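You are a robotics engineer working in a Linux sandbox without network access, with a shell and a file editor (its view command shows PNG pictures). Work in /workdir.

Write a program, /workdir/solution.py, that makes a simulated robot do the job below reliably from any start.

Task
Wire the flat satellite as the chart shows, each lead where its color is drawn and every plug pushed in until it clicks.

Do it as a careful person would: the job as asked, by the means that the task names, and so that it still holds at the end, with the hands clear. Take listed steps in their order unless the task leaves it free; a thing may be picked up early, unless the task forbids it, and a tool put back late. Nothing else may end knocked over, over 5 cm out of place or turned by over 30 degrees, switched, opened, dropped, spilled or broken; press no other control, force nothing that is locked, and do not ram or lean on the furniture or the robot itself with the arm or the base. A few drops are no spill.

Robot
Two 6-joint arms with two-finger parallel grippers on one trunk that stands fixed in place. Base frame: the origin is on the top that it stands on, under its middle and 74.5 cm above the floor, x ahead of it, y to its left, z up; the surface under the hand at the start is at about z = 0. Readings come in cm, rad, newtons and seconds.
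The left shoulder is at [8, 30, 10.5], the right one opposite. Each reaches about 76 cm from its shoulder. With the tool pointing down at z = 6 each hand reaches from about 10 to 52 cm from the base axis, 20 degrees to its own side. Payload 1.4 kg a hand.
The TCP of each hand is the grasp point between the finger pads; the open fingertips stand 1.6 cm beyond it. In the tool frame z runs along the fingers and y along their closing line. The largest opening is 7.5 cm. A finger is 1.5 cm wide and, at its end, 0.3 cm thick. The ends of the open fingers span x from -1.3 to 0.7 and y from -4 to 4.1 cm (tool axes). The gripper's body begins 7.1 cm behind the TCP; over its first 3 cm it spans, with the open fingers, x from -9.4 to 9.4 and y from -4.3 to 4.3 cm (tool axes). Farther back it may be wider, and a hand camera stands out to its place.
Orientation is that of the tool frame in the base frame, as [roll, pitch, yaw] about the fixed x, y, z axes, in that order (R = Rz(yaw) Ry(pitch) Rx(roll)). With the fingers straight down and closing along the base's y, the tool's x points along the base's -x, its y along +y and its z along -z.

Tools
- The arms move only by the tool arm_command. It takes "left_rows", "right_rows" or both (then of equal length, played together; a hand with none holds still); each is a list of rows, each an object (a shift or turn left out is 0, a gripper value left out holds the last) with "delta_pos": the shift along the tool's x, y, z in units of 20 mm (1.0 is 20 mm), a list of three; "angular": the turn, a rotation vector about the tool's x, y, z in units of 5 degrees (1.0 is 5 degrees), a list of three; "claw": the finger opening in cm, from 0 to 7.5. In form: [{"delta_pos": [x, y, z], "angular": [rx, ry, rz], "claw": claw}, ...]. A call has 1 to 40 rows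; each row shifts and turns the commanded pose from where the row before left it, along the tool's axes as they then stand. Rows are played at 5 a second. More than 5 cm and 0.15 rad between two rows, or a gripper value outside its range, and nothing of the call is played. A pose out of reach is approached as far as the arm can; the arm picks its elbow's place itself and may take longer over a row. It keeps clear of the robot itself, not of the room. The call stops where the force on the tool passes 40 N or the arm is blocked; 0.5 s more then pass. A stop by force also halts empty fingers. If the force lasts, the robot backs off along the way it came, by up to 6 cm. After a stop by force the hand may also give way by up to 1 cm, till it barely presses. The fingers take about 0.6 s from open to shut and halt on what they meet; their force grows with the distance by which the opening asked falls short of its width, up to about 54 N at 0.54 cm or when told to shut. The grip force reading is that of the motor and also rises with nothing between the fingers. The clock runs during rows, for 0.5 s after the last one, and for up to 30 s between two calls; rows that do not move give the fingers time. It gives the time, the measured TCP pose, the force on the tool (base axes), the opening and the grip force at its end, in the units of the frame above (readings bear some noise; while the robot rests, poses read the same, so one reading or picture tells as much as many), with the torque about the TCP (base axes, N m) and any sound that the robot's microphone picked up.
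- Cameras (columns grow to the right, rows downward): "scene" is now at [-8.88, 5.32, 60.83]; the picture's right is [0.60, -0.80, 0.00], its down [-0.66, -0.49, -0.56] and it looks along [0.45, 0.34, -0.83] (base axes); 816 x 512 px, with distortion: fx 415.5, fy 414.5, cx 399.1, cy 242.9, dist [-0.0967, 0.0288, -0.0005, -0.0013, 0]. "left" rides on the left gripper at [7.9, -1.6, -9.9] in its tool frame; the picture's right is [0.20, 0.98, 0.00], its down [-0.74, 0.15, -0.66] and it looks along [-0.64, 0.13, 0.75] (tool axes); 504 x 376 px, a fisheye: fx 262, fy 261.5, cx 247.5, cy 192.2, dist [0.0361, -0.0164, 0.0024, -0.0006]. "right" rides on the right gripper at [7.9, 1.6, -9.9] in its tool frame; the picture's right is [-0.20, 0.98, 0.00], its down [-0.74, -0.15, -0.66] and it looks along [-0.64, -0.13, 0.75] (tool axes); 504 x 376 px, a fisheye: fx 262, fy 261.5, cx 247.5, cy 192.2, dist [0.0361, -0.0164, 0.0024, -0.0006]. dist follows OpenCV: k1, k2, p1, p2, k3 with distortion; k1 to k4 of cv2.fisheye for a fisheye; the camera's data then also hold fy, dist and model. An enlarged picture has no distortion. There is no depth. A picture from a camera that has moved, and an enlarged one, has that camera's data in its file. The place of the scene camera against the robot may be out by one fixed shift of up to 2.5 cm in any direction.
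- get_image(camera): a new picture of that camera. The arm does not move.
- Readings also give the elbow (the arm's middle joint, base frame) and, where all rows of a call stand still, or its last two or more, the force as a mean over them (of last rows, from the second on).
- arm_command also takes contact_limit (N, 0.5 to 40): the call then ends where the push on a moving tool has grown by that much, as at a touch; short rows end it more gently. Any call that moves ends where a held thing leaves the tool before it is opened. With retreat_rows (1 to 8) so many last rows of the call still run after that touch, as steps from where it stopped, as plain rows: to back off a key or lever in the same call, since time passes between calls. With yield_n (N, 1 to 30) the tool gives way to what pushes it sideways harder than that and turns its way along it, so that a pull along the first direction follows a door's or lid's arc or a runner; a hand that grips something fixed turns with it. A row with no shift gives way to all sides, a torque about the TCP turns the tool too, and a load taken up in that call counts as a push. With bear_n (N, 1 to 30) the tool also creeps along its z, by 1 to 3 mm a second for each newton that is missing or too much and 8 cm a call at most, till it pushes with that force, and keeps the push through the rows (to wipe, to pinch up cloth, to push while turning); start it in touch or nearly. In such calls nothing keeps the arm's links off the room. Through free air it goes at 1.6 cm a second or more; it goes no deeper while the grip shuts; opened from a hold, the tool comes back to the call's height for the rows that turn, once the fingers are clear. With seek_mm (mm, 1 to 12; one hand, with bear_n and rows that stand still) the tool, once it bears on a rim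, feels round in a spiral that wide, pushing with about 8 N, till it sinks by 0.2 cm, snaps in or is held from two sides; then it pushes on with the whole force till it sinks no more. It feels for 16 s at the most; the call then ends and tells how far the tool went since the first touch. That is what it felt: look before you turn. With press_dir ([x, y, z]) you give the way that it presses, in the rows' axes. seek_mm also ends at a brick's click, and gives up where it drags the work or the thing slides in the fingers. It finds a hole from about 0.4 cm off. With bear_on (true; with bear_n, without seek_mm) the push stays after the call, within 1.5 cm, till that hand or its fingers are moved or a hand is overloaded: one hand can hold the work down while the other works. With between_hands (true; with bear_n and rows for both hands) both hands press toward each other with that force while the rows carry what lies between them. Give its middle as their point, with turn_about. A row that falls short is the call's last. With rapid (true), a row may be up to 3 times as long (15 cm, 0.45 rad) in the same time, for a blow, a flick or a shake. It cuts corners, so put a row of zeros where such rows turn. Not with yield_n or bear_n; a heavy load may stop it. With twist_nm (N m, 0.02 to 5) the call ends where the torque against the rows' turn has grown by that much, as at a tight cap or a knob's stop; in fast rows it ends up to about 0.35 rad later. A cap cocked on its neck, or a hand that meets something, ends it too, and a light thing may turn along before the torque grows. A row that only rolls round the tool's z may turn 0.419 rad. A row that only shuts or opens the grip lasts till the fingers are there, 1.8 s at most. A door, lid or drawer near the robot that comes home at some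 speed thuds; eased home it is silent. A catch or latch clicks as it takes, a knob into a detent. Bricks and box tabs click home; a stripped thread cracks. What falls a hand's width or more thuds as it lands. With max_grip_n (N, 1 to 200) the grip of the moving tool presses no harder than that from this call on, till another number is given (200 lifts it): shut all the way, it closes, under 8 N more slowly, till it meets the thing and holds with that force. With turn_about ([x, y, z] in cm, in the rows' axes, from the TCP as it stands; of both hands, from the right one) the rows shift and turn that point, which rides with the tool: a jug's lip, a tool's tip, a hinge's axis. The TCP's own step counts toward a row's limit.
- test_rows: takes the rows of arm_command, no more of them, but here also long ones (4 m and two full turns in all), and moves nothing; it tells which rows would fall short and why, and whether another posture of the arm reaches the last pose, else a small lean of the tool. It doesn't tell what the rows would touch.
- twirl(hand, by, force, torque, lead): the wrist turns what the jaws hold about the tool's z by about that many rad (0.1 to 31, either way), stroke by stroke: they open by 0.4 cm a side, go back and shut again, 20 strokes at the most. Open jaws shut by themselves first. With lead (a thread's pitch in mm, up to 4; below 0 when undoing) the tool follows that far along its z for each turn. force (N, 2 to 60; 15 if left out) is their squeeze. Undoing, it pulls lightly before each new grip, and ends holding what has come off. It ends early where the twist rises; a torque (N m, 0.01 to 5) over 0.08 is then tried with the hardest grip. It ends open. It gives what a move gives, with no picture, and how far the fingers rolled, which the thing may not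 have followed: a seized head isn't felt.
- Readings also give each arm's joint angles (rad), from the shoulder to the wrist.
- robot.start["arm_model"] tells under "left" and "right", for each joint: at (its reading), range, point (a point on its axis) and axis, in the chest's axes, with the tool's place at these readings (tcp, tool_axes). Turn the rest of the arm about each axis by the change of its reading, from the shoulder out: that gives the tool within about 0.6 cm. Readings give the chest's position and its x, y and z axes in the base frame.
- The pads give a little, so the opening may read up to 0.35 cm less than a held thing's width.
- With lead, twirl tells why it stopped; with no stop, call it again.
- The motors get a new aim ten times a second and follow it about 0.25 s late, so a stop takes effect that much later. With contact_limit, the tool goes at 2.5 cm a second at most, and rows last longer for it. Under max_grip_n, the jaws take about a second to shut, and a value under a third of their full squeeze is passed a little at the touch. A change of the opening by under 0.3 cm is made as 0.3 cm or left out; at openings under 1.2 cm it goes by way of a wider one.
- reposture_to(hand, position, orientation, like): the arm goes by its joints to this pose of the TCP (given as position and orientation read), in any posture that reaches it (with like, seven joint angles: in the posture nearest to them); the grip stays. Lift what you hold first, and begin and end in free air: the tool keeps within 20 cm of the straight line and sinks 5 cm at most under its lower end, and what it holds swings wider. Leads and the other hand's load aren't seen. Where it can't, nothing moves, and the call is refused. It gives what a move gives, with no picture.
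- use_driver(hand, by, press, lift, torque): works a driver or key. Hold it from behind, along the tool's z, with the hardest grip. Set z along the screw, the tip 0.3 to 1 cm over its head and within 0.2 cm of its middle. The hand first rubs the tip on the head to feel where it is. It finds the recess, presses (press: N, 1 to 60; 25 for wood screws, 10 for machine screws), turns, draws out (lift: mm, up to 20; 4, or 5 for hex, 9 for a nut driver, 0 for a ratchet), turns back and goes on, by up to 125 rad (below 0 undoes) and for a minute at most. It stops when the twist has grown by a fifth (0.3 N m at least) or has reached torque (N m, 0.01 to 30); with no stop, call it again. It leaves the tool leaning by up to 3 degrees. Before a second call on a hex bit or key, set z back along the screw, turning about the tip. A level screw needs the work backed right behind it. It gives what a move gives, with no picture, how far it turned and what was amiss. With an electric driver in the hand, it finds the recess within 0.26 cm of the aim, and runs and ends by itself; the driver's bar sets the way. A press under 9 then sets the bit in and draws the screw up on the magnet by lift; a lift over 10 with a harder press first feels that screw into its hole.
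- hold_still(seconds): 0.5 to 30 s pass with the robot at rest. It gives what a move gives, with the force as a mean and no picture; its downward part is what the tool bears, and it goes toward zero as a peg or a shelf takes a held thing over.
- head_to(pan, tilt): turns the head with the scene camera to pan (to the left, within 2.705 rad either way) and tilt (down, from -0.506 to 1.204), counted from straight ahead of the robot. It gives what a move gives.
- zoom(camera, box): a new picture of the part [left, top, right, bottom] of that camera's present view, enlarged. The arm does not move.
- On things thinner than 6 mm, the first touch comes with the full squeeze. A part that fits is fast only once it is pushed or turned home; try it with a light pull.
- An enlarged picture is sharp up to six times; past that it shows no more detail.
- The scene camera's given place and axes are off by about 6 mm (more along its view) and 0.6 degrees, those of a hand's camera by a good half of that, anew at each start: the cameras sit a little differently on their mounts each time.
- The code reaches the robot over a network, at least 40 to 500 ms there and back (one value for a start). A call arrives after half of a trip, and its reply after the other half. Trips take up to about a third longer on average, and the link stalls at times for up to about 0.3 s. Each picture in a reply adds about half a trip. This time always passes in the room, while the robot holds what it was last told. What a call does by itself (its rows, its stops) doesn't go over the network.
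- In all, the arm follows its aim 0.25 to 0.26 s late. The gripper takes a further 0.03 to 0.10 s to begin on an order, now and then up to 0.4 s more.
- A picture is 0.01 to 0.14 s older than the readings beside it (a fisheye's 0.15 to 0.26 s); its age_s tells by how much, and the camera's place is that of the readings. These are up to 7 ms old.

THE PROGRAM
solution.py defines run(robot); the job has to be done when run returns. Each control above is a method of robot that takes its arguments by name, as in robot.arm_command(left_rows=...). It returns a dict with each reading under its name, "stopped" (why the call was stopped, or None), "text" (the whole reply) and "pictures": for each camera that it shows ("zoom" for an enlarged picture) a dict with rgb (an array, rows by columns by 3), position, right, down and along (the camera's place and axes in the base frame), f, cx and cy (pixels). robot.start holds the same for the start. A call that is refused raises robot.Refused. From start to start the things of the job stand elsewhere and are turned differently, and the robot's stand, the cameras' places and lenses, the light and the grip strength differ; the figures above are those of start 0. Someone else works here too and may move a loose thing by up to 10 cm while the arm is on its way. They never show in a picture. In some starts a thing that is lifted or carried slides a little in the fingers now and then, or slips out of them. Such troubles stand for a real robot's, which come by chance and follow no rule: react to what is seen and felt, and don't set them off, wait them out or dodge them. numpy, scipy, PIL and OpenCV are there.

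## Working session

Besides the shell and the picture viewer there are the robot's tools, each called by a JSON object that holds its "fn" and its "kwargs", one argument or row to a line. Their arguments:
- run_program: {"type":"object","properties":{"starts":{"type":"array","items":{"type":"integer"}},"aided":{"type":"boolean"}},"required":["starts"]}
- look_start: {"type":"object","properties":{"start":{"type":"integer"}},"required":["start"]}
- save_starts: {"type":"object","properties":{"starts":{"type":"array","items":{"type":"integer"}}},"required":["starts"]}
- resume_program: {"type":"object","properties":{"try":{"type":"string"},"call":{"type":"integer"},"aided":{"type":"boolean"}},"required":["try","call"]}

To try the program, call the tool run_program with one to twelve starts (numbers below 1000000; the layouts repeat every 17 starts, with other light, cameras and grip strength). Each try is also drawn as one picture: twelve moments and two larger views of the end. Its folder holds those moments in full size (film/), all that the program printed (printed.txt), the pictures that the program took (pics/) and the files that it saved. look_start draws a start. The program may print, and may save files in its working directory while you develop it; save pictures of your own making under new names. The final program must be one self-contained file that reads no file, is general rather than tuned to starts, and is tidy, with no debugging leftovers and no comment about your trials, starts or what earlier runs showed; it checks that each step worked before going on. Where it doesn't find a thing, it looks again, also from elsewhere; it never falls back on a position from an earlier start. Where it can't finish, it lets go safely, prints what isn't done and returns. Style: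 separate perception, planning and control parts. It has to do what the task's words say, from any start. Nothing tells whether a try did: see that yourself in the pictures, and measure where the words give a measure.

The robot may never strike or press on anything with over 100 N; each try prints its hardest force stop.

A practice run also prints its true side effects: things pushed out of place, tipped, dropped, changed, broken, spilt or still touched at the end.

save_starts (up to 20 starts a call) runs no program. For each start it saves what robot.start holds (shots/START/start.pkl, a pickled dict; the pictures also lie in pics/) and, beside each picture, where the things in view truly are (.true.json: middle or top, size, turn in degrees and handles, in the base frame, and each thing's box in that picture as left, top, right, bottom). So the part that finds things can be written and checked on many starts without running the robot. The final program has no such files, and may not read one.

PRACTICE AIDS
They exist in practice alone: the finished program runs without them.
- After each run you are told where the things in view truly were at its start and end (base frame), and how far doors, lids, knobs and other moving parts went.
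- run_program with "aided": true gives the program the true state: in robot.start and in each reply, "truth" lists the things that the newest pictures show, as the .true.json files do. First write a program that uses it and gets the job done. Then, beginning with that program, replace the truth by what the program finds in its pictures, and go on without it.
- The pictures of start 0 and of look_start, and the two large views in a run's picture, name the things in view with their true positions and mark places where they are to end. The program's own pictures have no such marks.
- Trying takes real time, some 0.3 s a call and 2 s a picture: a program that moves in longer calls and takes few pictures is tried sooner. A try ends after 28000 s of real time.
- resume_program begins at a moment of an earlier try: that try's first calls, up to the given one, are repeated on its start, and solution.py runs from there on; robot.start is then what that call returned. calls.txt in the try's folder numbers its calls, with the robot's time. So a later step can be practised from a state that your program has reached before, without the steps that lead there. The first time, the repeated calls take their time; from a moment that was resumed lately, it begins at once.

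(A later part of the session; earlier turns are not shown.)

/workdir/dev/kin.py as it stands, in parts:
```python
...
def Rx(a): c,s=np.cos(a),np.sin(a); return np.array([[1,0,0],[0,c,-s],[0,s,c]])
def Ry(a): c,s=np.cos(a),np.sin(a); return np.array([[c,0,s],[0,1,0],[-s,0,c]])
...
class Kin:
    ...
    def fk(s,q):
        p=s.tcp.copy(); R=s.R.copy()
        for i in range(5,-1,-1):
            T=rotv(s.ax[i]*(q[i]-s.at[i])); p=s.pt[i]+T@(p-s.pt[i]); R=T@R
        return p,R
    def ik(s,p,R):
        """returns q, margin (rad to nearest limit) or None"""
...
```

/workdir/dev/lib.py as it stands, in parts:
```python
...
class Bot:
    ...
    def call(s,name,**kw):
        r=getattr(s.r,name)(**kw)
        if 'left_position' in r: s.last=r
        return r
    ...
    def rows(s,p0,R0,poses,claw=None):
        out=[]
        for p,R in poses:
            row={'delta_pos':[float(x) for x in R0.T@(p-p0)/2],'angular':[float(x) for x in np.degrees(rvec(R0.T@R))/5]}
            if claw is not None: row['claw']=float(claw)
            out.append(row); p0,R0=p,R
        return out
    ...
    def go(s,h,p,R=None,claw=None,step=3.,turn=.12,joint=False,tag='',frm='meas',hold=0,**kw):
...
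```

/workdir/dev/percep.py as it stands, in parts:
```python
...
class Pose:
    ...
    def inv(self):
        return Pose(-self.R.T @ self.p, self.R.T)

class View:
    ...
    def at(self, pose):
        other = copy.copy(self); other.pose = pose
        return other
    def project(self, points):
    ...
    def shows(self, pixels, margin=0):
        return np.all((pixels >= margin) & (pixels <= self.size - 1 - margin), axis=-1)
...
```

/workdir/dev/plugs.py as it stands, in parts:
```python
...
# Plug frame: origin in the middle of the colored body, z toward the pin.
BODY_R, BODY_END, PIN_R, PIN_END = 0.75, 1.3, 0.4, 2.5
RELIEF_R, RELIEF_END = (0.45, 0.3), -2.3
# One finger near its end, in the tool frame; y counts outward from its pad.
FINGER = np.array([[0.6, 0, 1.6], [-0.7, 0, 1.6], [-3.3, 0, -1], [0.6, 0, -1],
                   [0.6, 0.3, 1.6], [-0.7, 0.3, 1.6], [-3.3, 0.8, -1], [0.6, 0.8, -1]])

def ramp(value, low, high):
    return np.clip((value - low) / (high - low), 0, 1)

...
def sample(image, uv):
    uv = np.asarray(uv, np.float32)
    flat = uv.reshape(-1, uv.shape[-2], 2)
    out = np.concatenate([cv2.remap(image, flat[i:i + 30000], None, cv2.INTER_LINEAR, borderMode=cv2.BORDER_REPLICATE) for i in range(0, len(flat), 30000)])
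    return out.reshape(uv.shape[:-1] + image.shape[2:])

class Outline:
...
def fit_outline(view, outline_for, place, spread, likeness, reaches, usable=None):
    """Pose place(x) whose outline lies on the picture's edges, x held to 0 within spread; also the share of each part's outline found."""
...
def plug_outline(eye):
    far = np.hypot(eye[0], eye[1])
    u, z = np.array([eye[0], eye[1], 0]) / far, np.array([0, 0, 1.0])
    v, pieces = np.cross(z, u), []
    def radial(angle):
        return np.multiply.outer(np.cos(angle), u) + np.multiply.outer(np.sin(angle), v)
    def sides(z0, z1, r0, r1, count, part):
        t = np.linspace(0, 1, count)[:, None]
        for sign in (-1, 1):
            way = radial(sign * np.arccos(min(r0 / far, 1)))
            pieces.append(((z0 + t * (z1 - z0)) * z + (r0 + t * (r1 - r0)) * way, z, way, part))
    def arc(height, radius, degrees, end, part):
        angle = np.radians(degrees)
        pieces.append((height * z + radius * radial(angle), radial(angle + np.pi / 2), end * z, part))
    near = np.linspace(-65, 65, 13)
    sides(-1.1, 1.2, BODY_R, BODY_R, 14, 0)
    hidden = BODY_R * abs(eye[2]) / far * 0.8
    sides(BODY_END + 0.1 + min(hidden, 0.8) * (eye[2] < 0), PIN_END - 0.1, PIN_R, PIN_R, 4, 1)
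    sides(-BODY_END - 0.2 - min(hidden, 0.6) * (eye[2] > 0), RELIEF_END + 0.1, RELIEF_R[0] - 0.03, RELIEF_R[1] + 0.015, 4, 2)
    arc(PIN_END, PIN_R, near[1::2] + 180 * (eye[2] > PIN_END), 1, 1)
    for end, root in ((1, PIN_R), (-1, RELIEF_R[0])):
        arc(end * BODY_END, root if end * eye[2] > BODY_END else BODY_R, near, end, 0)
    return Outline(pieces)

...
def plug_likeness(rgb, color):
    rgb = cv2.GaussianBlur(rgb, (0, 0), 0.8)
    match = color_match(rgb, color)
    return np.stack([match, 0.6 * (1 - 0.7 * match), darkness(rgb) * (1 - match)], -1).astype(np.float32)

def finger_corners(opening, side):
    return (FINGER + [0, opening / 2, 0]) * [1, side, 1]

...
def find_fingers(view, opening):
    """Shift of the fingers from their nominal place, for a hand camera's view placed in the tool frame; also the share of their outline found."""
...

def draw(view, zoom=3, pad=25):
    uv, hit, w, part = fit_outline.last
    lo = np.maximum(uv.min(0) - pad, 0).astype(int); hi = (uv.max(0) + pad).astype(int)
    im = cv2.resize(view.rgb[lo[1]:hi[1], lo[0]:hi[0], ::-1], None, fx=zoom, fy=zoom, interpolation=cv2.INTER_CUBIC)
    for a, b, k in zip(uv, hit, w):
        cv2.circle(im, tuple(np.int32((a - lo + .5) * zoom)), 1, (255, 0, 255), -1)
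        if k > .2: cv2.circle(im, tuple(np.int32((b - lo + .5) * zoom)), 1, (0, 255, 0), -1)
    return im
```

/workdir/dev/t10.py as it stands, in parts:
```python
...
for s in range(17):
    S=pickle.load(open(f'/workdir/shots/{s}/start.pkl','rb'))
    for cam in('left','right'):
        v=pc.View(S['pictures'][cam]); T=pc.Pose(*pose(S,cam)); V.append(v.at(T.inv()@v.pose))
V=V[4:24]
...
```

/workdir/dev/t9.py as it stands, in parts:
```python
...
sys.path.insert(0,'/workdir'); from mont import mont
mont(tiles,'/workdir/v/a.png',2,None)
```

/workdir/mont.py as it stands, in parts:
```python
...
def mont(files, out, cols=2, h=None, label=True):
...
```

```bash
cd /workdir/dev; python - <<'E'
s=open('plugs.py').read()
a=s.index('FINGER = '); b=s.index('def ramp')
s=s[:a]+'''FINGER = np.array([[0.6, 0, 1.6], [-0.5, 0, 1.6], [-2.7, 0, -1], [0.6, 0, -1],
                   [0.6, 0.24, 1.6], [-0.5, 0.24, 1.6], [-2.7, 0.8, -1], [0.6, 0.75, -1]])

'''+s[b:]
a=s.index('def draw')
s=s[:a]+'''def finger_mask(view, opening):
    """Test for pixels that no finger covers, for a view placed in the tool frame."""
    mask = np.zeros(view.rgb.shape[:2], np.uint8)
    for side in (-1, 1):
        corners = finger_corners(opening, side)
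        corners = np.r_[corners, corners[[2, 3, 6, 7]] + np.array([[-2, 0, -2], [0, 0, -2]] * 2)]
        cv2.fillConvexPoly(mask, cv2.convexHull(np.int32(view.project(corners).round())), 1)
    size = int(view.f[0] / 90) | 1
    mask = cv2.dilate(mask, np.ones((size, size), np.uint8)).astype(np.float32)
    return lambda uv: sample(mask, uv) < 0.5

def outline_score(view, outline, likeness, shifts, usable=None):
    """How well the plug's outline fits for each shift, for a view placed in the plug's frame."""
    uv, normal = outline.seen(view)
    step = max(1.0, 0.15 * view.f[0] / np.linalg.norm(view.pose.p)) * normal
    uv = view.project(outline.points + shifts[:, None])
    inside, outside = (sample(likeness, uv + sign * step)[:, np.arange(len(step)), outline.part] for sign in (-1, 1))
    gain = (inside - 0.7 * outside - 0.3) * np.array([1, 0.5, 0.7])[outline.part]
    return (gain * view.shows(uv) * (usable(uv) if usable else 1)).mean(1)

def find_held_plug(view, color, opening, angles):
    """Pose of the plug between the fingers, for a view placed in the tool frame; also the shares of its outline found."""
    likeness, usable = plug_likeness(view.rgb, color), finger_mask(view, opening)
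    shifts = np.array([(x, 0, z) for x in np.arange(-1.2, 1.21, 0.15) for z in np.arange(-1.5, 2.2, 0.15)])
    best = (-1, None)
    for angle in np.radians(np.arange(angles[0], angles[1] + 1, 5)):
        pose = Pose([-0.3, 0, 0.7], Ry(angle))
        seen = view.at(pose.inv() @ view.pose)
        score = outline_score(seen, plug_outline(seen.pose.p), likeness, shifts, usable)
        if score.max() > best[0]:
            best = (score.max(), Pose(pose @ shifts[score.argmax()], pose.R))
    first = best[1]
    return fit_outline(view, plug_outline, lambda x: Pose(first.p + x[:3], Rx(x[3]) @ Ry(x[4]) @ first.R),
                       np.array([0.6, 0.15, 0.6, 0.04, 0.2]), likeness, (0.2, 0.12, 0.07), usable)

'''+s[a:]
open('plugs.py','w').write(s)
E
cat > t11.py <<'E'
import pickle,glob,numpy as np,percep as pc,cv2,sys,time,plugs as pl
from kin import *
np.set_printoptions(precision=2,suppress=True,linewidth=200)
tiles=[]
S=pickle.load(open('/workdir/shots/8/start.pkl','rb')); v=pc.View(S['pictures']['left']); v=v.at(pc.Pose(*pose(S,'left')).inv()@v.pose); d,_=pl.find_fingers(v,7.5); print(d)
for f in sorted(glob.glob('/workdir/runs/0*_start8/pic*.pkl')):
    c=pickle.load(open(f,'rb'))
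    if c['cam']!='left' or c.get('model') or c['read']['left_width']>1.6 or not c['truth']: continue
    T=pc.Pose(*pose(c['read'],'left')); v=pc.View(c); v=v.at(pc.Pose(-d,np.eye(3))@T.inv()@v.pose)
    t=time.time(); P,fd=pl.find_held_plug(v,'red',c['read']['left_width'],(-30,100)); t=time.time()-t
    tr=min([t for t in c['truth'] if t['name']=='red plug'],key=lambda t:np.linalg.norm(t['centre']-T.p))
    ax=T.R@P.R[:,2]
    print(f[14:17],f[-7:-4],'centre',P@[0,0,.2],'th %.1f side %.1f'%(np.degrees(np.arctan2(P.R[0,2],P.R[2,2])),np.degrees(P.R[1,2])),np.array(fd),'| tilt %.0f true %d'%(np.degrees(np.arccos(-ax[2])),tr['tilt']),T.inv()@tr['centre'],round(t,2))
    im=pl.draw(v,2,20); cv2.putText(im,f[14:17]+'/'+f[-7:-4],(3,14),0,.5,(255,0,255),1); tiles.append(im)
sys.path.insert(0,'/workdir'); from mont import mont
mont(tiles[-21:],'/workdir/v/a.png',7,380)
E
python t11.py
```

```text
[-0.37  0.05 -0.17]
005 001 centre [0.47 0.11 1.31] th 90.5 side -0.0 [1.   0.22 0.75] | tilt 91 true 91 [0.59 0.13 0.89] 0.11
005 002 centre [0.47 0.1  1.31] th 90.6 side -0.0 [1.   0.22 0.75] | tilt 91 true 91 [0.61 0.17 0.85] 0.1
005 003 centre [0.75 0.04 1.13] th 92.0 side -0.0 [0.97 0.42 0.75] | tilt 37 true 36 [0.62 0.11 0.59] 0.1
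005 004 centre [0.49 0.1  1.4 ] th 90.1 side 0.0 [0.95 0.14 0.75] | tilt 36 true 36 [0.52 0.07 0.54] 0.1
005 005 centre [0.36 0.07 1.59] th 89.0 side 0.0 [0.87 0.36 0.86] | tilt 34 true 36 [0.57 0.07 0.59] 0.1
005 006 centre [0.62 0.07 1.27] th 91.2 side -0.0 [0.97 0.15 0.75] | tilt 35 true 35 [0.57 0.08 0.63] 0.1
005 007 centre [0.57 0.08 1.31] th 91.2 side -0.0 [0.97 0.19 0.75] | tilt 35 true 35 [0.58 0.05 0.55] 0.1
005 008 centre [0.42 0.09 1.54] th 89.7 side 0.0 [0.87 0.26 0.75] | tilt 34 true 35 [0.55 0.06 0.66] 0.1
005 009 centre [0.19 0.09 1.8 ] th 86.4 side 0.1 [0.97 0.41 1.  ] | tilt 30 true 35 [0.52 0.03 0.61] 0.1
006 001 centre [0.49 0.07 1.43] th 90.3 side 0.0 [0.93 0.28 1.  ] | tilt 34 true 35 [0.59 0.   0.56] 0.1
006 002 centre [0.6  0.06 1.19] th 96.9 side -0.0 [1.   0.37 0.75] | tilt 41 true 41 [ 0.63 -0.    0.47] 0.1
006 003 centre [0.59 0.06 1.19] th 98.0 side -0.0 [1.   0.29 0.75] | tilt 42 true 42 [0.62 0.01 0.42] 0.1
006 004 centre [0.4  0.07 1.4 ] th 97.0 side 0.1 [0.93 0.37 0.86] | tilt 40 true 41 [0.54 0.02 0.42] 0.1
006 005 centre [0.46 0.08 1.29] th 97.6 side 0.0 [0.97 0.39 0.62] | tilt 38 true 39 [ 0.45 -0.06  0.38] 0.1
006 006 centre [0.6  0.07 1.18] th 98.2 side 0.0 [0.97 0.56 0.62] | tilt 38 true 38 [ 0.46 -0.01  0.44] 0.1
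007 001 centre [0.65 0.01 1.3 ] th 91.2 side -0.0 [1.   0.21 1.  ] | tilt 38 true 38 [ 0.64 -0.02  0.51] 0.1
007 002 centre [0.67 0.05 1.22] th 92.4 side -0.0 [1.   0.19 0.75] | tilt 40 true 39 [0.55 0.   0.53] 0.1
007 003 centre [0.6  0.07 1.28] th 92.6 side -0.0 [0.99 0.17 0.88] | tilt 39 true 38 [0.55 0.01 0.49] 0.1
007 004 centre [0.67 0.05 1.22] th 93.1 side -0.0 [1.   0.32 0.62] | tilt 38 true 38 [0.53 0.03 0.51] 0.1
007 005 centre [0.59 0.07 1.23] th 92.9 side 0.0 [1.   0.25 0.75] | tilt 38 true 37 [0.5  0.02 0.52] 0.1
007 006 centre [0.59 0.08 1.27] th 92.8 side 0.0 [1.   0.22 0.75] | tilt 37 true 37 [ 0.54 -0.01  0.49] 0.1
008 003 centre [0.62 0.   1.29] th 91.6 side -0.0 [1.   0.23 0.6 ] | tilt 61 true 60 [0.46 0.16 0.7 ] 0.1
008 004 centre [0.66 0.04 1.24] th 91.9 side 0.0 [0.89 0.04 0.86] | tilt 62 true 61 [0.4  0.16 0.73] 0.1
008 005 centre [0.52 0.06 1.34] th 94.3 side 0.0 [0.68 0.03 0.71] | tilt 64 true 60 [0.42 0.12 0.76] 0.1
008 006 centre [0.64 0.02 1.33] th 89.8 side 0.0 [0.97 0.12 0.67] | tilt 58 true 56 [0.39 0.07 0.8 ] 0.1
008 007 centre [0.38 0.03 1.78] th 79.5 side -0.3 [0.9  0.15 0.5 ] | tilt 51 true 45 [0.2  0.1  1.03] 0.1
008 008 centre [0.33 0.04 1.96] th 57.0 side 0.6 [0.87 0.05 0.98] | tilt 33 true 34 [0.09 0.12 1.31] 0.1
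008 009 centre [-0.03 -0.02  2.32] th 54.4 side -0.7 [0.91 0.04 0.2 ] | tilt 31 true 18 [-0.2   0.09  1.5 ] 0.11
008 010 centre [-0.15  0.07  2.41] th 50.3 side -0.9 [0.77 0.05 0.67] | tilt 27 true 18 [-0.14  0.1   1.48] 0.11
008 011 centre [ 0.3  -0.07  1.75] th 38.9 side 0.7 [0.94 0.42 0.8 ] | tilt 22 true 25 [0.09 0.08 1.45] 0.11
009 001 centre [-0.72  0.01  2.42] th 10.5 side 1.5 [0.74 0.07 1.  ] | tilt 11 true 1 [-0.56  0.05  1.73] 0.11
009 002 centre [-0.91 -0.    2.42] th 0.9 side 1.6 [0.69 0.08 1.  ] | tilt 17 true 10 [-0.94  0.04  1.89] 0.11
009 003 centre [-1.41  0.04  1.71] th -37.1 side 5.6 [0.2  0.79 0.14] | tilt 51 true 36 [-1.41  0.07  1.79] 0.11
009 004 centre [-1.98  0.12  2.21] th -38.7 side 3.7 [0.83 0.71 0.27] | tilt 51 true 36 [-1.42  0.13  1.87] 0.11
009 006 centre [-1.3   0.06  1.48] th -38.9 side 4.4 [0.92 0.77 0.24] | tilt 87 true 71 [-1.33  0.23  1.58] 0.11
009 008 centre [-1.  -0.1  1.5] th -34.6 side -0.3 [0.69 0.12 0.32] | tilt 83 true 72 [-1.3   0.18  1.7 ] 0.11
009 009 centre [-1.73  0.02  2.32] th -35.2 side 4.3 [0.31 0.24 0.08] | tilt 83 true 71 [-1.39  0.04  1.59] 0.11
009 010 centre [-0.67 -0.   -1.02] th 55.0 side -0.0 [0.   0.01 0.  ] | tilt 5 true 96 [-1.62  0.09  1.36] 0.1
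010 001 centre [-0.25  0.02  2.13] th 21.6 side 0.3 [0.94 0.16 1.  ] | tilt 4 true 2 [-0.36  0.19  1.66] 0.1
010 003 centre [-0.23  0.03  2.03] th 20.2 side 0.3 [0.97 0.33 0.57] | tilt 1 true 1 [-0.22  0.2   1.57] 0.11
010 005 centre [-0.61  0.15  2.91] th 30.2 side -0.5 [0.86 0.42 0.5 ] | tilt 9 true 2 [-0.19  0.19  1.58] 0.11
010 006 centre [-0.28  0.08  2.11] th 20.9 side 0.4 [1.   0.24 1.  ] | tilt 1 true 1 [-0.27  0.2   1.55] 0.1
010 007 centre [-0.3   0.01  2.14] th 22.8 side 0.2 [0.97 0.28 1.  ] | tilt 4 true 4 [-0.27  0.25  1.51] 0.11
```

View /workdir/v/a.png

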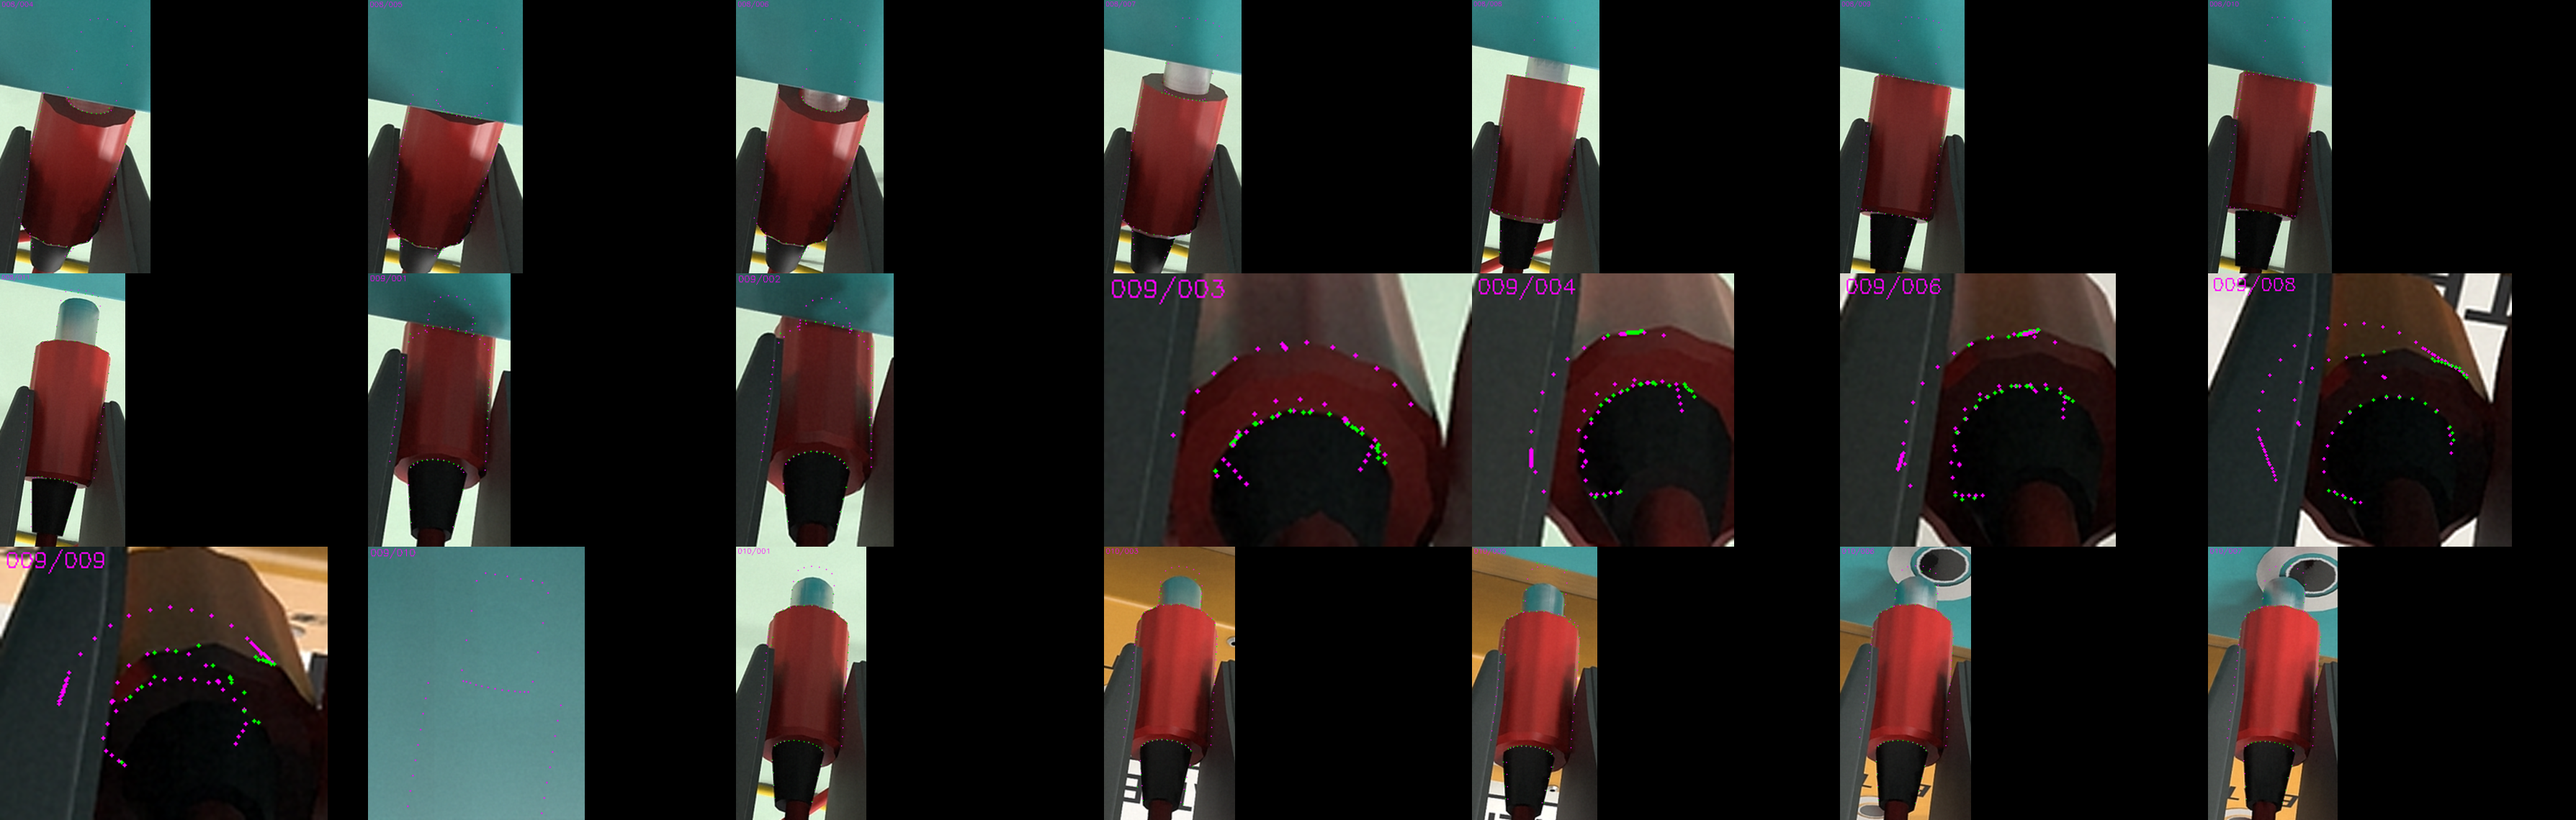

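```bash
cd /workdir/dev; cat > t12.py <<'E'
import pickle,glob,numpy as np,percep as pc,cv2,sys,time,plugs as pl
from kin import *
np.set_printoptions(precision=3,suppress=True,linewidth=200)
S=pickle.load(open('/workdir/shots/8/start.pkl','rb')); v=pc.View(S['pictures']['left']); v=v.at(pc.Pose(*pose(S,'left')).inv()@v.pose); d,_=pl.find_fingers(v,7.5)
D=[]
for r,n in[(5,1),(5,3),(6,3),(7,3),(8,11),(10,1),(10,3),(10,5),(10,6),(10,7)]:
    c=pickle.load(open(f'/workdir/runs/{r:03d}_start8/pic{n:03d}.pkl','rb'))
    T=pc.Pose(*pose(c['read'],'left')); v=pc.View(c); v=v.at(pc.Pose(-d,np.eye(3))@T.inv()@v.pose)
    tr=min([t for t in c['truth'] if t['name']=='red plug'],key=lambda t:np.linalg.norm(t['centre']-T.p)); D.append((v,c['read']['left_width'],T,tr))
def setM(a): pl.BODY_R,pl.BODY_END,pl.PIN_R,pl.PIN_END=a[:4]; pl.RELIEF_R=a[4:6]; pl.RELIEF_END=a[6]
def cost(a,show=False):
    setM(a); c=0; tiles=[]
    for v,w,T,tr in D:
        P,fd=pl.find_held_plug(v,'red',w,(0,100)); uv,hit,wt,part=pl.fit_outline.last
        c+=(np.minimum(np.linalg.norm(uv-hit,axis=1),2)*wt).sum()/wt.sum()
        if show:
            ax=T.R@P.R[:,2]; print(P.p,'th %.1f side %.1f'%(np.degrees(np.arctan2(P.R[0,2],P.R[2,2])),np.degrees(P.R[1,2])),np.array(fd),'| tilt %.0f true %d'%(np.degrees(np.arccos(-ax[2])),tr['tilt']),T.inv()@tr['centre']); tiles.append(pl.draw(v,3,15))
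    if show:
        sys.path.insert(0,'/workdir'); from mont import mont
        mont(tiles,'/workdir/v/a.png',5,600)
    return c/len(D)
a=np.array([.745,1.3,.4,2.3,.45,.3,-2.3]); best=cost(a); print(best)
for st in(.04,.02,.01):
    for i in(3,1,2,4,5):
        for sg in(-1,1):
            while 1:
                b=a.copy(); b[i]+=sg*st*(.5 if i in(2,4,5) else 1)
                if i==1: b[3]+=sg*st
                c=cost(b)
                if c<best-.005: a,best=b,c; print(a,best)
                else: break
cost(a,True)
E
python t12.py
```

```text
0.7616494869475369
[ 0.745  1.3    0.4    2.26   0.45   0.3   -2.3  ] 0.658416387073205
[ 0.745  1.3    0.4    2.26   0.43   0.3   -2.3  ] 0.6425220788741177
[ 0.745  1.3    0.39   2.26   0.43   0.3   -2.3  ] 0.6257832360168013
[ 0.745  1.3    0.39   2.26   0.43   0.29  -2.3  ] 0.613280060187226
[ 0.745  1.29   0.39   2.25   0.43   0.29  -2.3  ] 0.6007021511198899
[0.365 0.089 1.194] th 90.9 side -0.0 [1.    0.417 0.875] | tilt 92 true 91 [0.586 0.13  0.885]
[0.538 0.036 1.137] th 91.5 side -0.0 [0.967 0.421 0.875] | tilt 37 true 36 [0.617 0.108 0.585]
[0.619 0.004 0.931] th 99.4 side -0.2 [0.929 0.659 0.75 ] | tilt 43 true 42 [0.62  0.012 0.421]
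[0.538 0.038 1.114] th 93.3 side -0.1 [0.993 0.414 0.875] | tilt 40 true 38 [0.545 0.013 0.49 ]
[ 0.18  -0.059  1.645] th 43.0 side -0.2 [0.971 0.767 0.8  ] | tilt 26 true 25 [0.086 0.082 1.451]
[-0.162 -0.013  1.708] th 19.7 side 0.4 [0.997 0.567 1.   ] | tilt 2 true 2 [-0.357  0.187  1.655]
[-0.221  0.008  1.734] th 19.6 side 0.6 [0.935 0.755 0.625] | tilt 0 true 1 [-0.221  0.205  1.575]
[-0.131  0.006  1.797] th 19.8 side 0.6 [0.909 0.769 1.   ] | tilt 2 true 2 [-0.187  0.193  1.577]
[-0.281  0.066  1.842] th 20.8 side 0.4 [1.    0.511 1.   ] | tilt 1 true 1 [-0.274  0.202  1.553]
[-0.222 -0.017  1.726] th 20.8 side 0.4 [0.983 0.604 1.   ] | tilt 3 true 4 [-0.27   0.254  1.505]
```

View /workdir/v/a.png

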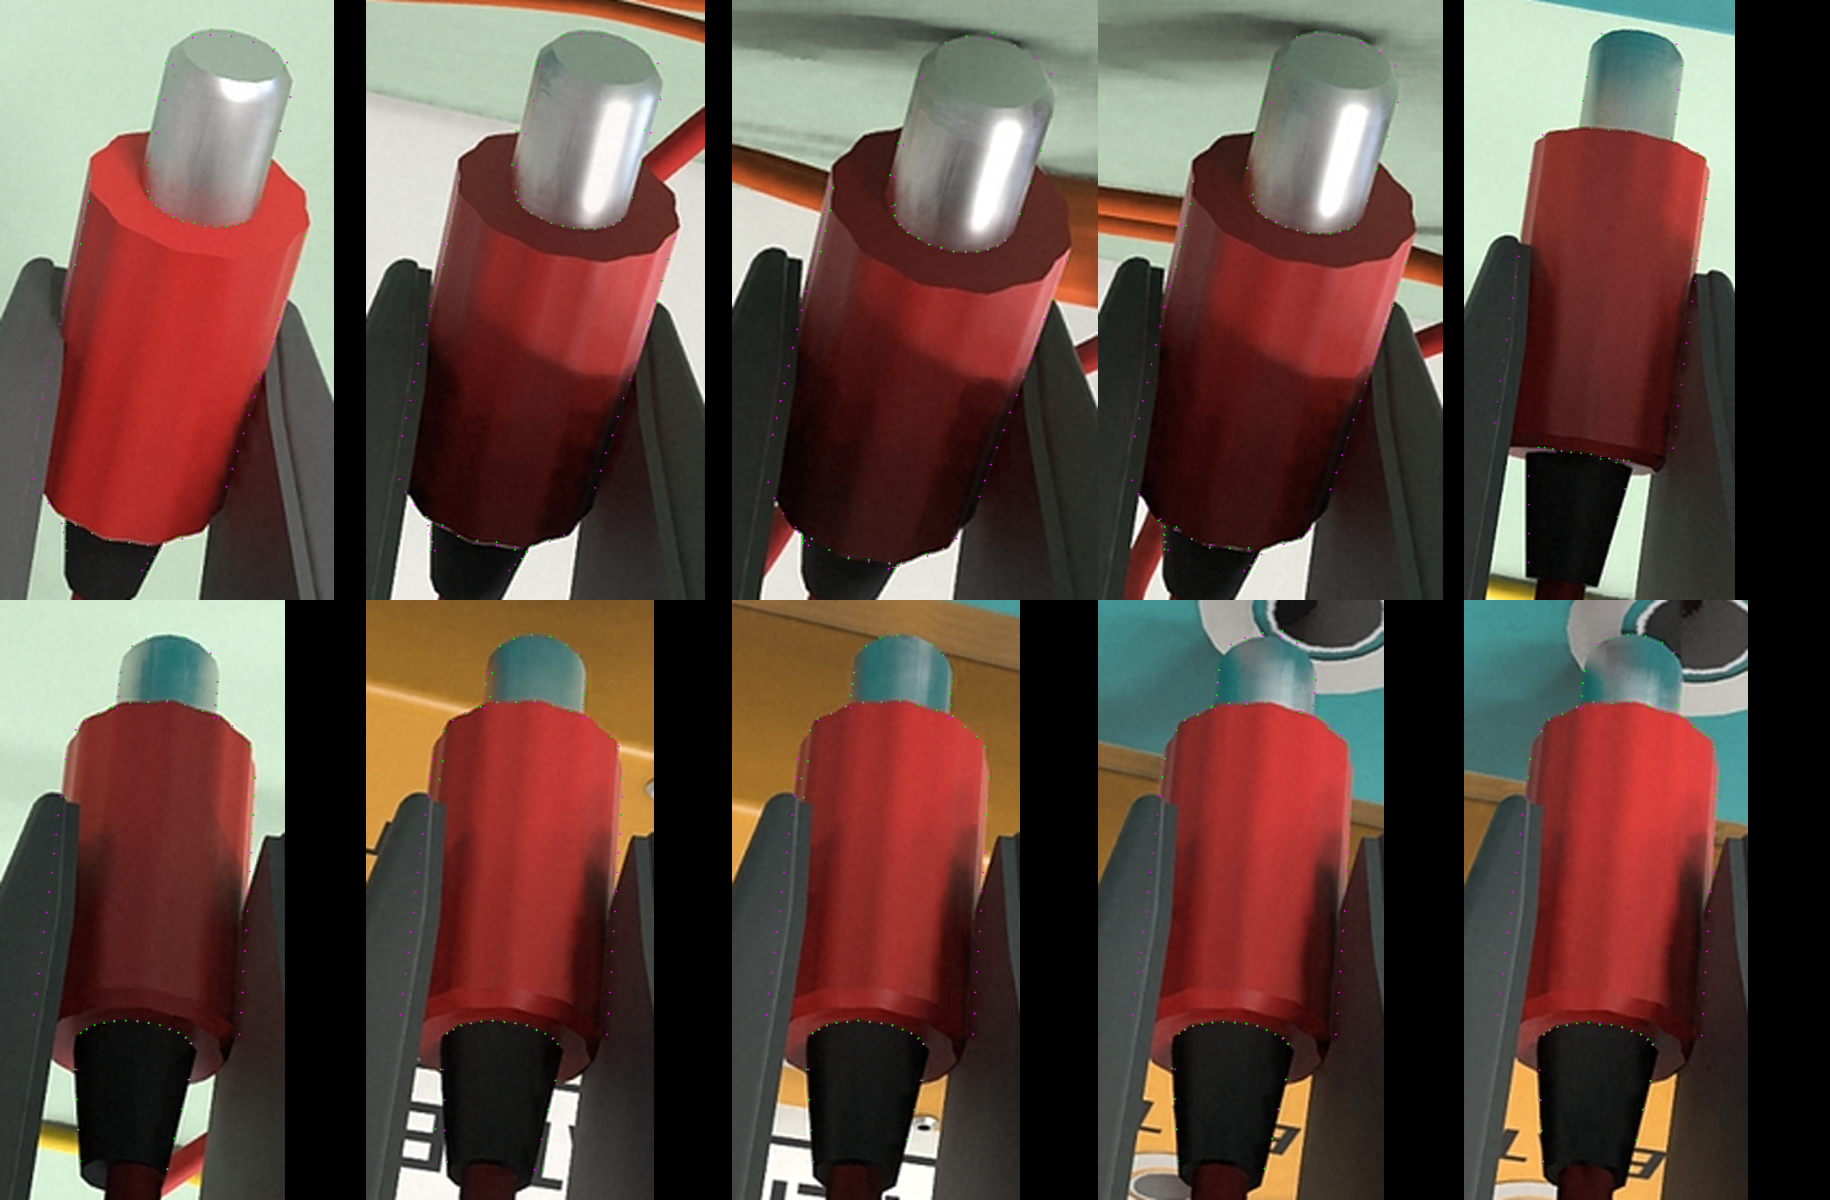

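```bash
cd /workdir/dev; python - <<'E'
s=open('plugs.py').read()
s=s.replace("BODY_R, BODY_END, PIN_R, PIN_END = 0.75, 1.3, 0.4, 2.5","BODY_R, BODY_END, PIN_R, PIN_END = 0.74, 1.3, 0.395, 2.3").replace("(0.45, 0.3), -2.3","(0.43, 0.29), -2.3")
s=s.replace("arc(PIN_END, PIN_R,","arc(PIN_END - 0.05, PIN_R,")
open('plugs.py','w').write(s)
E
cd ..; cat > solution.py <<'E'
import sys; sys.path.insert(0,'/workdir/dev')
from lib import *
np.set_printoptions(precision=1,suppress=True,linewidth=200)
def run(robot):
    b=Bot(robot); h='left'; k=b.k[h]
    p,R=b.pose(h); b.go(h,p+[0,0,3],R)
    q0=k.ik(*b.pose(h)); cur=k.fk(q0)
    def to(ds,hold=0):
        nonlocal cur
        ps=[k.fk(q0+d) for d in ds]; r=b.call('arm_command',left_rows=b.rows(*cur,ps+[ps[-1]]*hold)); cur=ps[-1]
        print('%.1f'%r['time_s'],'cmd',1000*ds[-1],'got',1000*(k.ik(*b.pose(h))-q0),'tcp mm',10*(b.pose(h)[0]-cur[0]),r['left_force'])
    u=np.array([1,-1,1,-1.5,1.5,2])*0.004
    for n in list(range(1,8))+list(range(6,-8,-1))+list(range(-6,1)): to([n*u])
    print('hold'); to([0*u],5); to([0*u],5)
    for c in(0,1,-1,0.5,0,2,0):
        print('dither'); to([c*u+a*u for a in(6,6,-5,-5,4,4,-3.3,-3.3,2.6,2.6,-2,-2,1.5,1.5,-1,-1,0)])
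    for c in(0,1,-1,0.5,0,2,0):
        print('fast dither'); to([c*u+a*u for a in(8,-7,6,-5,4.2,-3.5,2.8,-2.1,1.4,-.7,0)])
    for c in(0,1,-1,0.5,0,2,0):
        print('one way'); to([c*u+a*u for a in(-8,-8,-4,-2,-1,0)])
E
```

```text
(no output)
```

{"fn": "resume_program", "kwargs": {
  "try": "runs/010_start8",
  "call": 60,
  "aided": true
}}

```text
start 8: the program ran to its end; ended at 170 s after 52 calls; force stops 0; side effects: fs red lead b is still touched; picture: runs/011_start8/film.png
truly, at the start (base frame, cm): red lead middle [37.7, 44.2, 0.3]; red plug middle [28.3, 47.9, 0.8], turned -99.0 degrees; red plug middle [27.6, 43.7, 0.8], turned -99.0 degrees; orange lead middle [49.1, 52.0, 0.3]; orange plug middle [41.8, 59.0, 0.8], turned -121.0 degrees; orange plug middle [39.6, 55.4, 0.8], turned -121.0 degrees; yellow lead middle [31.3, 58.6, 0.3]; yellow plug middle [21.7, 61.8, 0.8], turned -96.0 degrees; yellow plug middle [21.2, 57.6, 0.8], turned -96.0 degrees; blue lead middle [49.8, -13.7, 0.3]; blue plug middle [39.8, -12.6, 0.8], turned -84.0 degrees; blue plug middle [40.2, -16.8, 0.8], turned -84.0 degrees; green lead middle [27.4, -2.9, 0.3]; green plug middle [17.6, 0.0, 0.8], turned -94.0 degrees; green plug middle [17.3, -4.2, 0.8], turned -94.0 degrees; heater collar middle [35.5, 103.0, 1.4], turned -90.0 degrees
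truly, at the end (base frame, cm): red lead middle [38.1, 37.3, 6.5]; red plug middle [28.0, 43.3, 0.9], turned -123.0 degrees; red plug middle [33.8, 33.1, 8.8], turned -96.0 degrees; orange lead middle [49.1, 52.0, 0.3]; orange plug middle [41.8, 59.0, 0.8], turned -121.0 degrees; orange plug middle [39.6, 55.4, 0.8], turned -121.0 degrees; yellow lead middle [31.3, 58.6, 0.3]; yellow plug middle [21.2, 57.6, 0.8], turned -96.0 degrees; blue lead middle [49.8, -13.7, 0.3]; blue plug middle [39.8, -12.6, 0.8], turned -84.0 degrees; blue plug middle [40.2, -16.8, 0.8], turned -84.0 degrees; green lead middle [27.4, -2.9, 0.3]; green plug middle [17.6, 0.0, 0.8], turned -94.0 degrees; green plug middle [17.3, -4.2, 0.8], turned -94.0 degrees; wiring chart middle [61.3, 24.0, 13.3], turned -86.0 degrees
[  1.8 -12.1  -9.5   7.6   2.1   0.9] tcp mm [0.4 0.3 5.4] [-0.4, -0.2, -0.3]
dither
118.4 cmd [-4.  4. -4.  6. -6. -8.] got [ -4.   -6.6 -15.8  16.5  -4.7 -10.4] tcp mm [0.7 0.4 5.7] [0.2, -0.2, -0.4]
dither
122.6 cmd [ 2. -2.  2. -3.  3.  4.] got [ -1.6  -8.6 -13.6   7.2  -2.7  -7.1] tcp mm [1.7 0.7 5.8] [-0.6, -0.1, -1.3]
dither
126.8 cmd [ 0. -0.  0. -0.  0.  0.] got [ -0.3 -13.3 -11.2  12.5  -0.6  -6.9] tcp mm [0.  0.3 6.1] [-3.3, -0.1, -3.0]
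dither
131.0 cmd [  8.  -8.   8. -12.  12.  16.] got [  7.8 -20.   -2.3   2.3   9.   11.2] tcp mm [-0.5 -0.3  5.5] [-0.1, 0.1, -0.5]
dither
135.2 cmd [ 0. -0.  0. -0.  0.  0.] got [ -3.6 -11.2 -11.5  16.8  -1.9  -8.1] tcp mm [-1.   0.9  5.5] [-0.5, 0.5, -0.9]
fast dither
138.2 cmd [ 0. -0.  0. -0.  0.  0.] got [ -1.4  -9.9 -11.5  10.4  -2.6  -4.1] tcp mm [0.6 0.2 5.4] [-1.8, 0.0, -1.6]
fast dither
141.2 cmd [ 4. -4.  4. -6.  6.  8.] got [  3.2 -13.6  -8.    8.6   2.9   3.1] tcp mm [-0.2 -0.1  5.3] [0.5, 1.0, -0.5]
fast dither
144.2 cmd [-4.  4. -4.  6. -6. -8.] got [ -4.6  -7.9 -13.5  15.7 -10.8 -10.9] tcp mm [ 0.4 -0.5  5.4] [0.0, -0.1, -0.8]
fast dither
147.2 cmd [ 2. -2.  2. -3.  3.  4.] got [  2.6 -14.3  -7.4   8.7   1.7  -0.3] tcp mm [-0.2 -0.2  5.4] [0.6, -0.2, -1.1]
fast dither
150.2 cmd [ 0. -0.  0. -0.  0.  0.] got [ -2.1  -7.9 -13.2  10.1  -3.2  -2.9] tcp mm [1.1 0.3 5.4] [-2.7, -0.1, -2.6]
fast dither
153.2 cmd [  8.  -8.   8. -12.  12.  16.] got [ 12.4 -19.6  -1.7   0.3  12.5  15.5] tcp mm [-0.1 -1.1  5.3] [-0.1, 1.0, -0.1]
fast dither
156.2 cmd [ 0. -0.  0. -0.  0.  0.] got [ 3.4 -8.7 -8.7 10.4 -2.6 -1.5] tcp mm [ 0.  -1.3  4.3] [-0.5, 0.2, -1.3]
one way
158.2 cmd [ 0. -0.  0. -0.  0.  0.] got [ -2.    2.1 -25.4  21.5  -5.9  -8.5] tcp mm [1.6 0.1 6. ] [2.8, 0.1, 1.1]
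one way
160.2 cmd [ 4. -4.  4. -6.  6.  8.] got [  1.4  -0.4 -22.7  17.1  -1.6   1.4] tcp mm [ 1.6 -0.1  5.9] [5.9, 0.9, 2.6]
one way
162.2 cmd [-4.  4. -4.  6. -6. -8.] got [ -8.    1.  -24.4  23.8 -14.4 -19. ] tcp mm [1.2 0.3 6. ] [3.5, 1.4, 1.3]
one way
164.3 cmd [ 2. -2.  2. -3.  3.  4.] got [ -3.2  -4.6 -17.   14.7  -6.8  -7.7] tcp mm [0.8 0.4 5.5] [3.6, 1.1, 1.7]
one way
166.3 cmd [ 0. -0.  0. -0.  0.  0.] got [ -5.3  -0.4 -23.   19.6 -10.4  -9.7] tcp mm [1.4 0.3 6. ] [2.5, 0.8, 1.7]
one way
168.3 cmd [  8.  -8.   8. -12.  12.  16.] got [  2.2  -7.5 -14.7   6.2   2.6   2.2] tcp mm [1.7 0.8 5.8] [2.1, 1.2, 1.0]
one way
170.3 cmd [ 0. -0.  0. -0.  0.  0.] got [ -5.3  -4.3 -19.6  17.2 -11.7 -13.5] tcp mm [1.1 0.2 6.1] [1.1, 0.3, 0.5]
```

```bash
cd /workdir; head -38 runs/011_start8/printed.txt | cut -c1-200
```

```text
73.4  left at [32.9 32.9  9.6] err [-0.1  0.  -1. ] rot [-0.1  1.   0.1] F [-0.7, -0.2, -3.1] w 1.36 g 55.8 q [-0.1 -0.1  2.1  0.9  1.6 -0. ]  
74.4 cmd [ 4. -4.  4. -6.  6.  8.] got [ 2.9 -1.3 -2.2  1.5  2.6  1.8] tcp mm [-0.1  0.   0.8] [0.1, 0.4, -1.6]
75.4 cmd [  8.  -8.   8. -12.  12.  16.] got [ 4.1 -6.8 -2.8  0.6  6.2  6.7] tcp mm [-0.1  0.5  2.4] [0.9, 0.8, -0.8]
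76.4 cmd [ 12. -12.  12. -18.  18.  24.] got [  5.9 -13.   -2.1  -2.9  10.   14.1] tcp mm [0.1 0.8 3.8] [1.2, 0.7, 0.4]
77.4 cmd [ 16. -16.  16. -24.  24.  32.] got [  8.7 -21.5  -1.1  -9.5  12.8  21.4] tcp mm [1.  0.7 5.8] [3.4, 1.5, 1.1]
78.4 cmd [ 20. -20.  20. -30.  30.  40.] got [ 19.5 -21.1  -1.6 -10.   26.3  33.4] tcp mm [ 1.  -0.1  5.8] [2.9, 0.5, 1.1]
79.4 cmd [ 24. -24.  24. -36.  36.  48.] got [ 21.8 -23.3  -1.1 -12.3  26.2  38.3] tcp mm [ 1.  -0.5  6.2] [2.4, 1.1, 1.9]
80.6 cmd [ 28. -28.  28. -42.  42.  56.] got [ 24.7 -26.4   1.2 -18.1  34.6  46.5] tcp mm [1.4 0.2 6.5] [5.3, 2.5, 2.0]
81.6 cmd [ 24. -24.  24. -36.  36.  48.] got [ 24.3 -25.2   1.  -17.1  34.8  47.1] tcp mm [ 1.6 -0.1  6.3] [3.3, 0.1, 2.1]
82.6 cmd [ 20. -20.  20. -30.  30.  40.] got [ 24.4 -25.5   1.7 -17.5  35.   42.5] tcp mm [ 2.  -0.3  6.3] [2.4, 0.3, 2.2]
83.6 cmd [ 16. -16.  16. -24.  24.  32.] got [ 20.9 -25.6   1.5 -16.6  28.   37.4] tcp mm [ 2.2 -0.7  6.4] [0.6, -1.4, -0.5]
84.6 cmd [ 12. -12.  12. -18.  18.  24.] got [ 18.5 -24.4   0.7 -11.1  26.5  28.7] tcp mm [ 1.5 -0.4  6.2] [-1.7, -0.9, -0.9]
85.6 cmd [  8.  -8.   8. -12.  12.  16.] got [ 10.3 -23.1  -0.3  -9.5  16.3  20. ] tcp mm [1.8 0.1 6.2] [-1.4, -1.0, -1.4]
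86.6 cmd [ 4. -4.  4. -6.  6.  8.] got [  4.1 -20.8  -0.4  -1.9   7.7   7.7] tcp mm [0.3 0.3 5.3] [-2.4, -2.0, -1.6]
87.7 cmd [ 0. -0.  0. -0.  0.  0.] got [  3.6 -15.5  -3.    4.5   7.5   1.5] tcp mm [-0.2  0.2  4.6] [-2.2, -1.7, -2.8]
88.7 cmd [-4.  4. -4.  6. -6. -8.] got [-1.7 -9.9 -8.6  9.5  0.  -5.3] tcp mm [0.5 0.3 4.7] [-3.3, -1.6, -1.8]
89.7 cmd [ -8.   8.  -8.  12. -12. -16.] got [ -7.2  -4.4 -14.2  18.8  -8.9 -11.6] tcp mm [0.1 0.2 4.6] [-1.5, -1.7, -2.4]
90.7 cmd [-12.  12. -12.  18. -18. -24.] got [-11.5  -5.8 -13.1  17.6 -18.2 -27. ] tcp mm [0.6 0.1 4.8] [-1.6, -0.9, -1.6]
91.7 cmd [-16.  16. -16.  24. -24. -32.] got [-10.9   1.1 -20.8  28.4 -17.2 -31.3] tcp mm [ 0.4 -0.2  4.9] [-4.5, -1.0, -1.8]
92.7 cmd [-20.  20. -20.  30. -30. -40.] got [-14.2   4.1 -24.4  34.4 -23.6 -36.4] tcp mm [ 0.3 -0.6  5.1] [-4.2, -1.4, -3.0]
93.7 cmd [-24.  24. -24.  36. -36. -48.] got [-18.6  10.3 -32.4  44.7 -30.7 -44.5] tcp mm [ 0.3 -0.7  5.5] [-5.6, -1.7, -2.5]
94.7 cmd [-28.  28. -28.  42. -42. -56.] got [-22.8  15.7 -34.7  49.2 -38.4 -51.6] tcp mm [ 0.3 -0.9  4.7] [-3.2, -1.3, -2.1]
95.7 cmd [-24.  24. -24.  36. -36. -48.] got [-21.2  14.1 -33.5  47.5 -36.7 -52. ] tcp mm [-0.1 -0.7  4.8] [-1.3, -0.2, -1.4]
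96.7 cmd [-20.  20. -20.  30. -30. -40.] got [-18.5  14.1 -32.7  46.5 -35.  -46.4] tcp mm [-0.4 -1.   4.6] [-0.5, 0.8, -1.5]
97.7 cmd [-16.  16. -16.  24. -24. -32.] got [-20.2  14.2 -33.3  45.  -36.4 -44.3] tcp mm [-0.3 -0.4  4.7] [1.1, 1.4, 0.3]
98.7 cmd [-12.  12. -12.  18. -18. -24.] got [-11.9   8.6 -33.   37.3 -22.3 -32.3] tcp mm [ 1.1 -0.2  6.2] [4.2, 1.6, 2.1]
99.7 cmd [ -8.   8.  -8.  12. -12. -16.] got [-12.7   5.1 -30.4  33.3 -23.8 -30.1] tcp mm [0.9 0.1 6.4] [3.0, 0.9, 0.8]
100.7 cmd [-4.  4. -4.  6. -6. -8.] got [ -8.7   2.  -25.   24.5 -16.2 -21.6] tcp mm [1.2 0.3 5.9] [2.6, 0.5, 0.1]
101.7 cmd [ 0. -0.  0. -0.  0.  0.] got [ -6.2   1.3 -24.9  19.9 -12.9 -17.2] tcp mm [1.8 0.5 6.1] [2.1, 0.9, 1.0]
hold
103.8 cmd [ 0. -0.  0. -0.  0.  0.] got [ -5.9   0.9 -24.1  19.6 -12.8 -16.9] tcp mm [1.7 0.4 6. ] [1.6, 0.3, 0.0]
105.8 cmd [ 0. -0.  0. -0.  0.  0.] got [ -5.9   0.9 -24.1  19.6 -12.8 -16.9] tcp mm [1.7 0.4 6. ] [2.6, 1.4, -0.4]
dither
110.0 cmd [ 0. -0.  0. -0.  0.  0.] got [ 0.1 -8.2 -9.6 13.8 -2.3 -6.5] tcp mm [-0.7 -0.2  4.3] [-2.0, 0.1, -2.1]
dither
114.2 cmd [ 4. -4.  4. -6.  6.  8.] got [  1.8 -12.1  -9.5   7.6   2.1   0.9] tcp mm [0.4 0.3 5.4] [-0.4, -0.2, -0.3]
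dither
118.4 cmd [-4.  4. -4.  6. -6. -8.] got [ -4.   -6.6 -15.8  16.5  -4.7 -10.4] tcp mm [0.7 0.4 5.7] [0.2, -0.2, -0.4]
```

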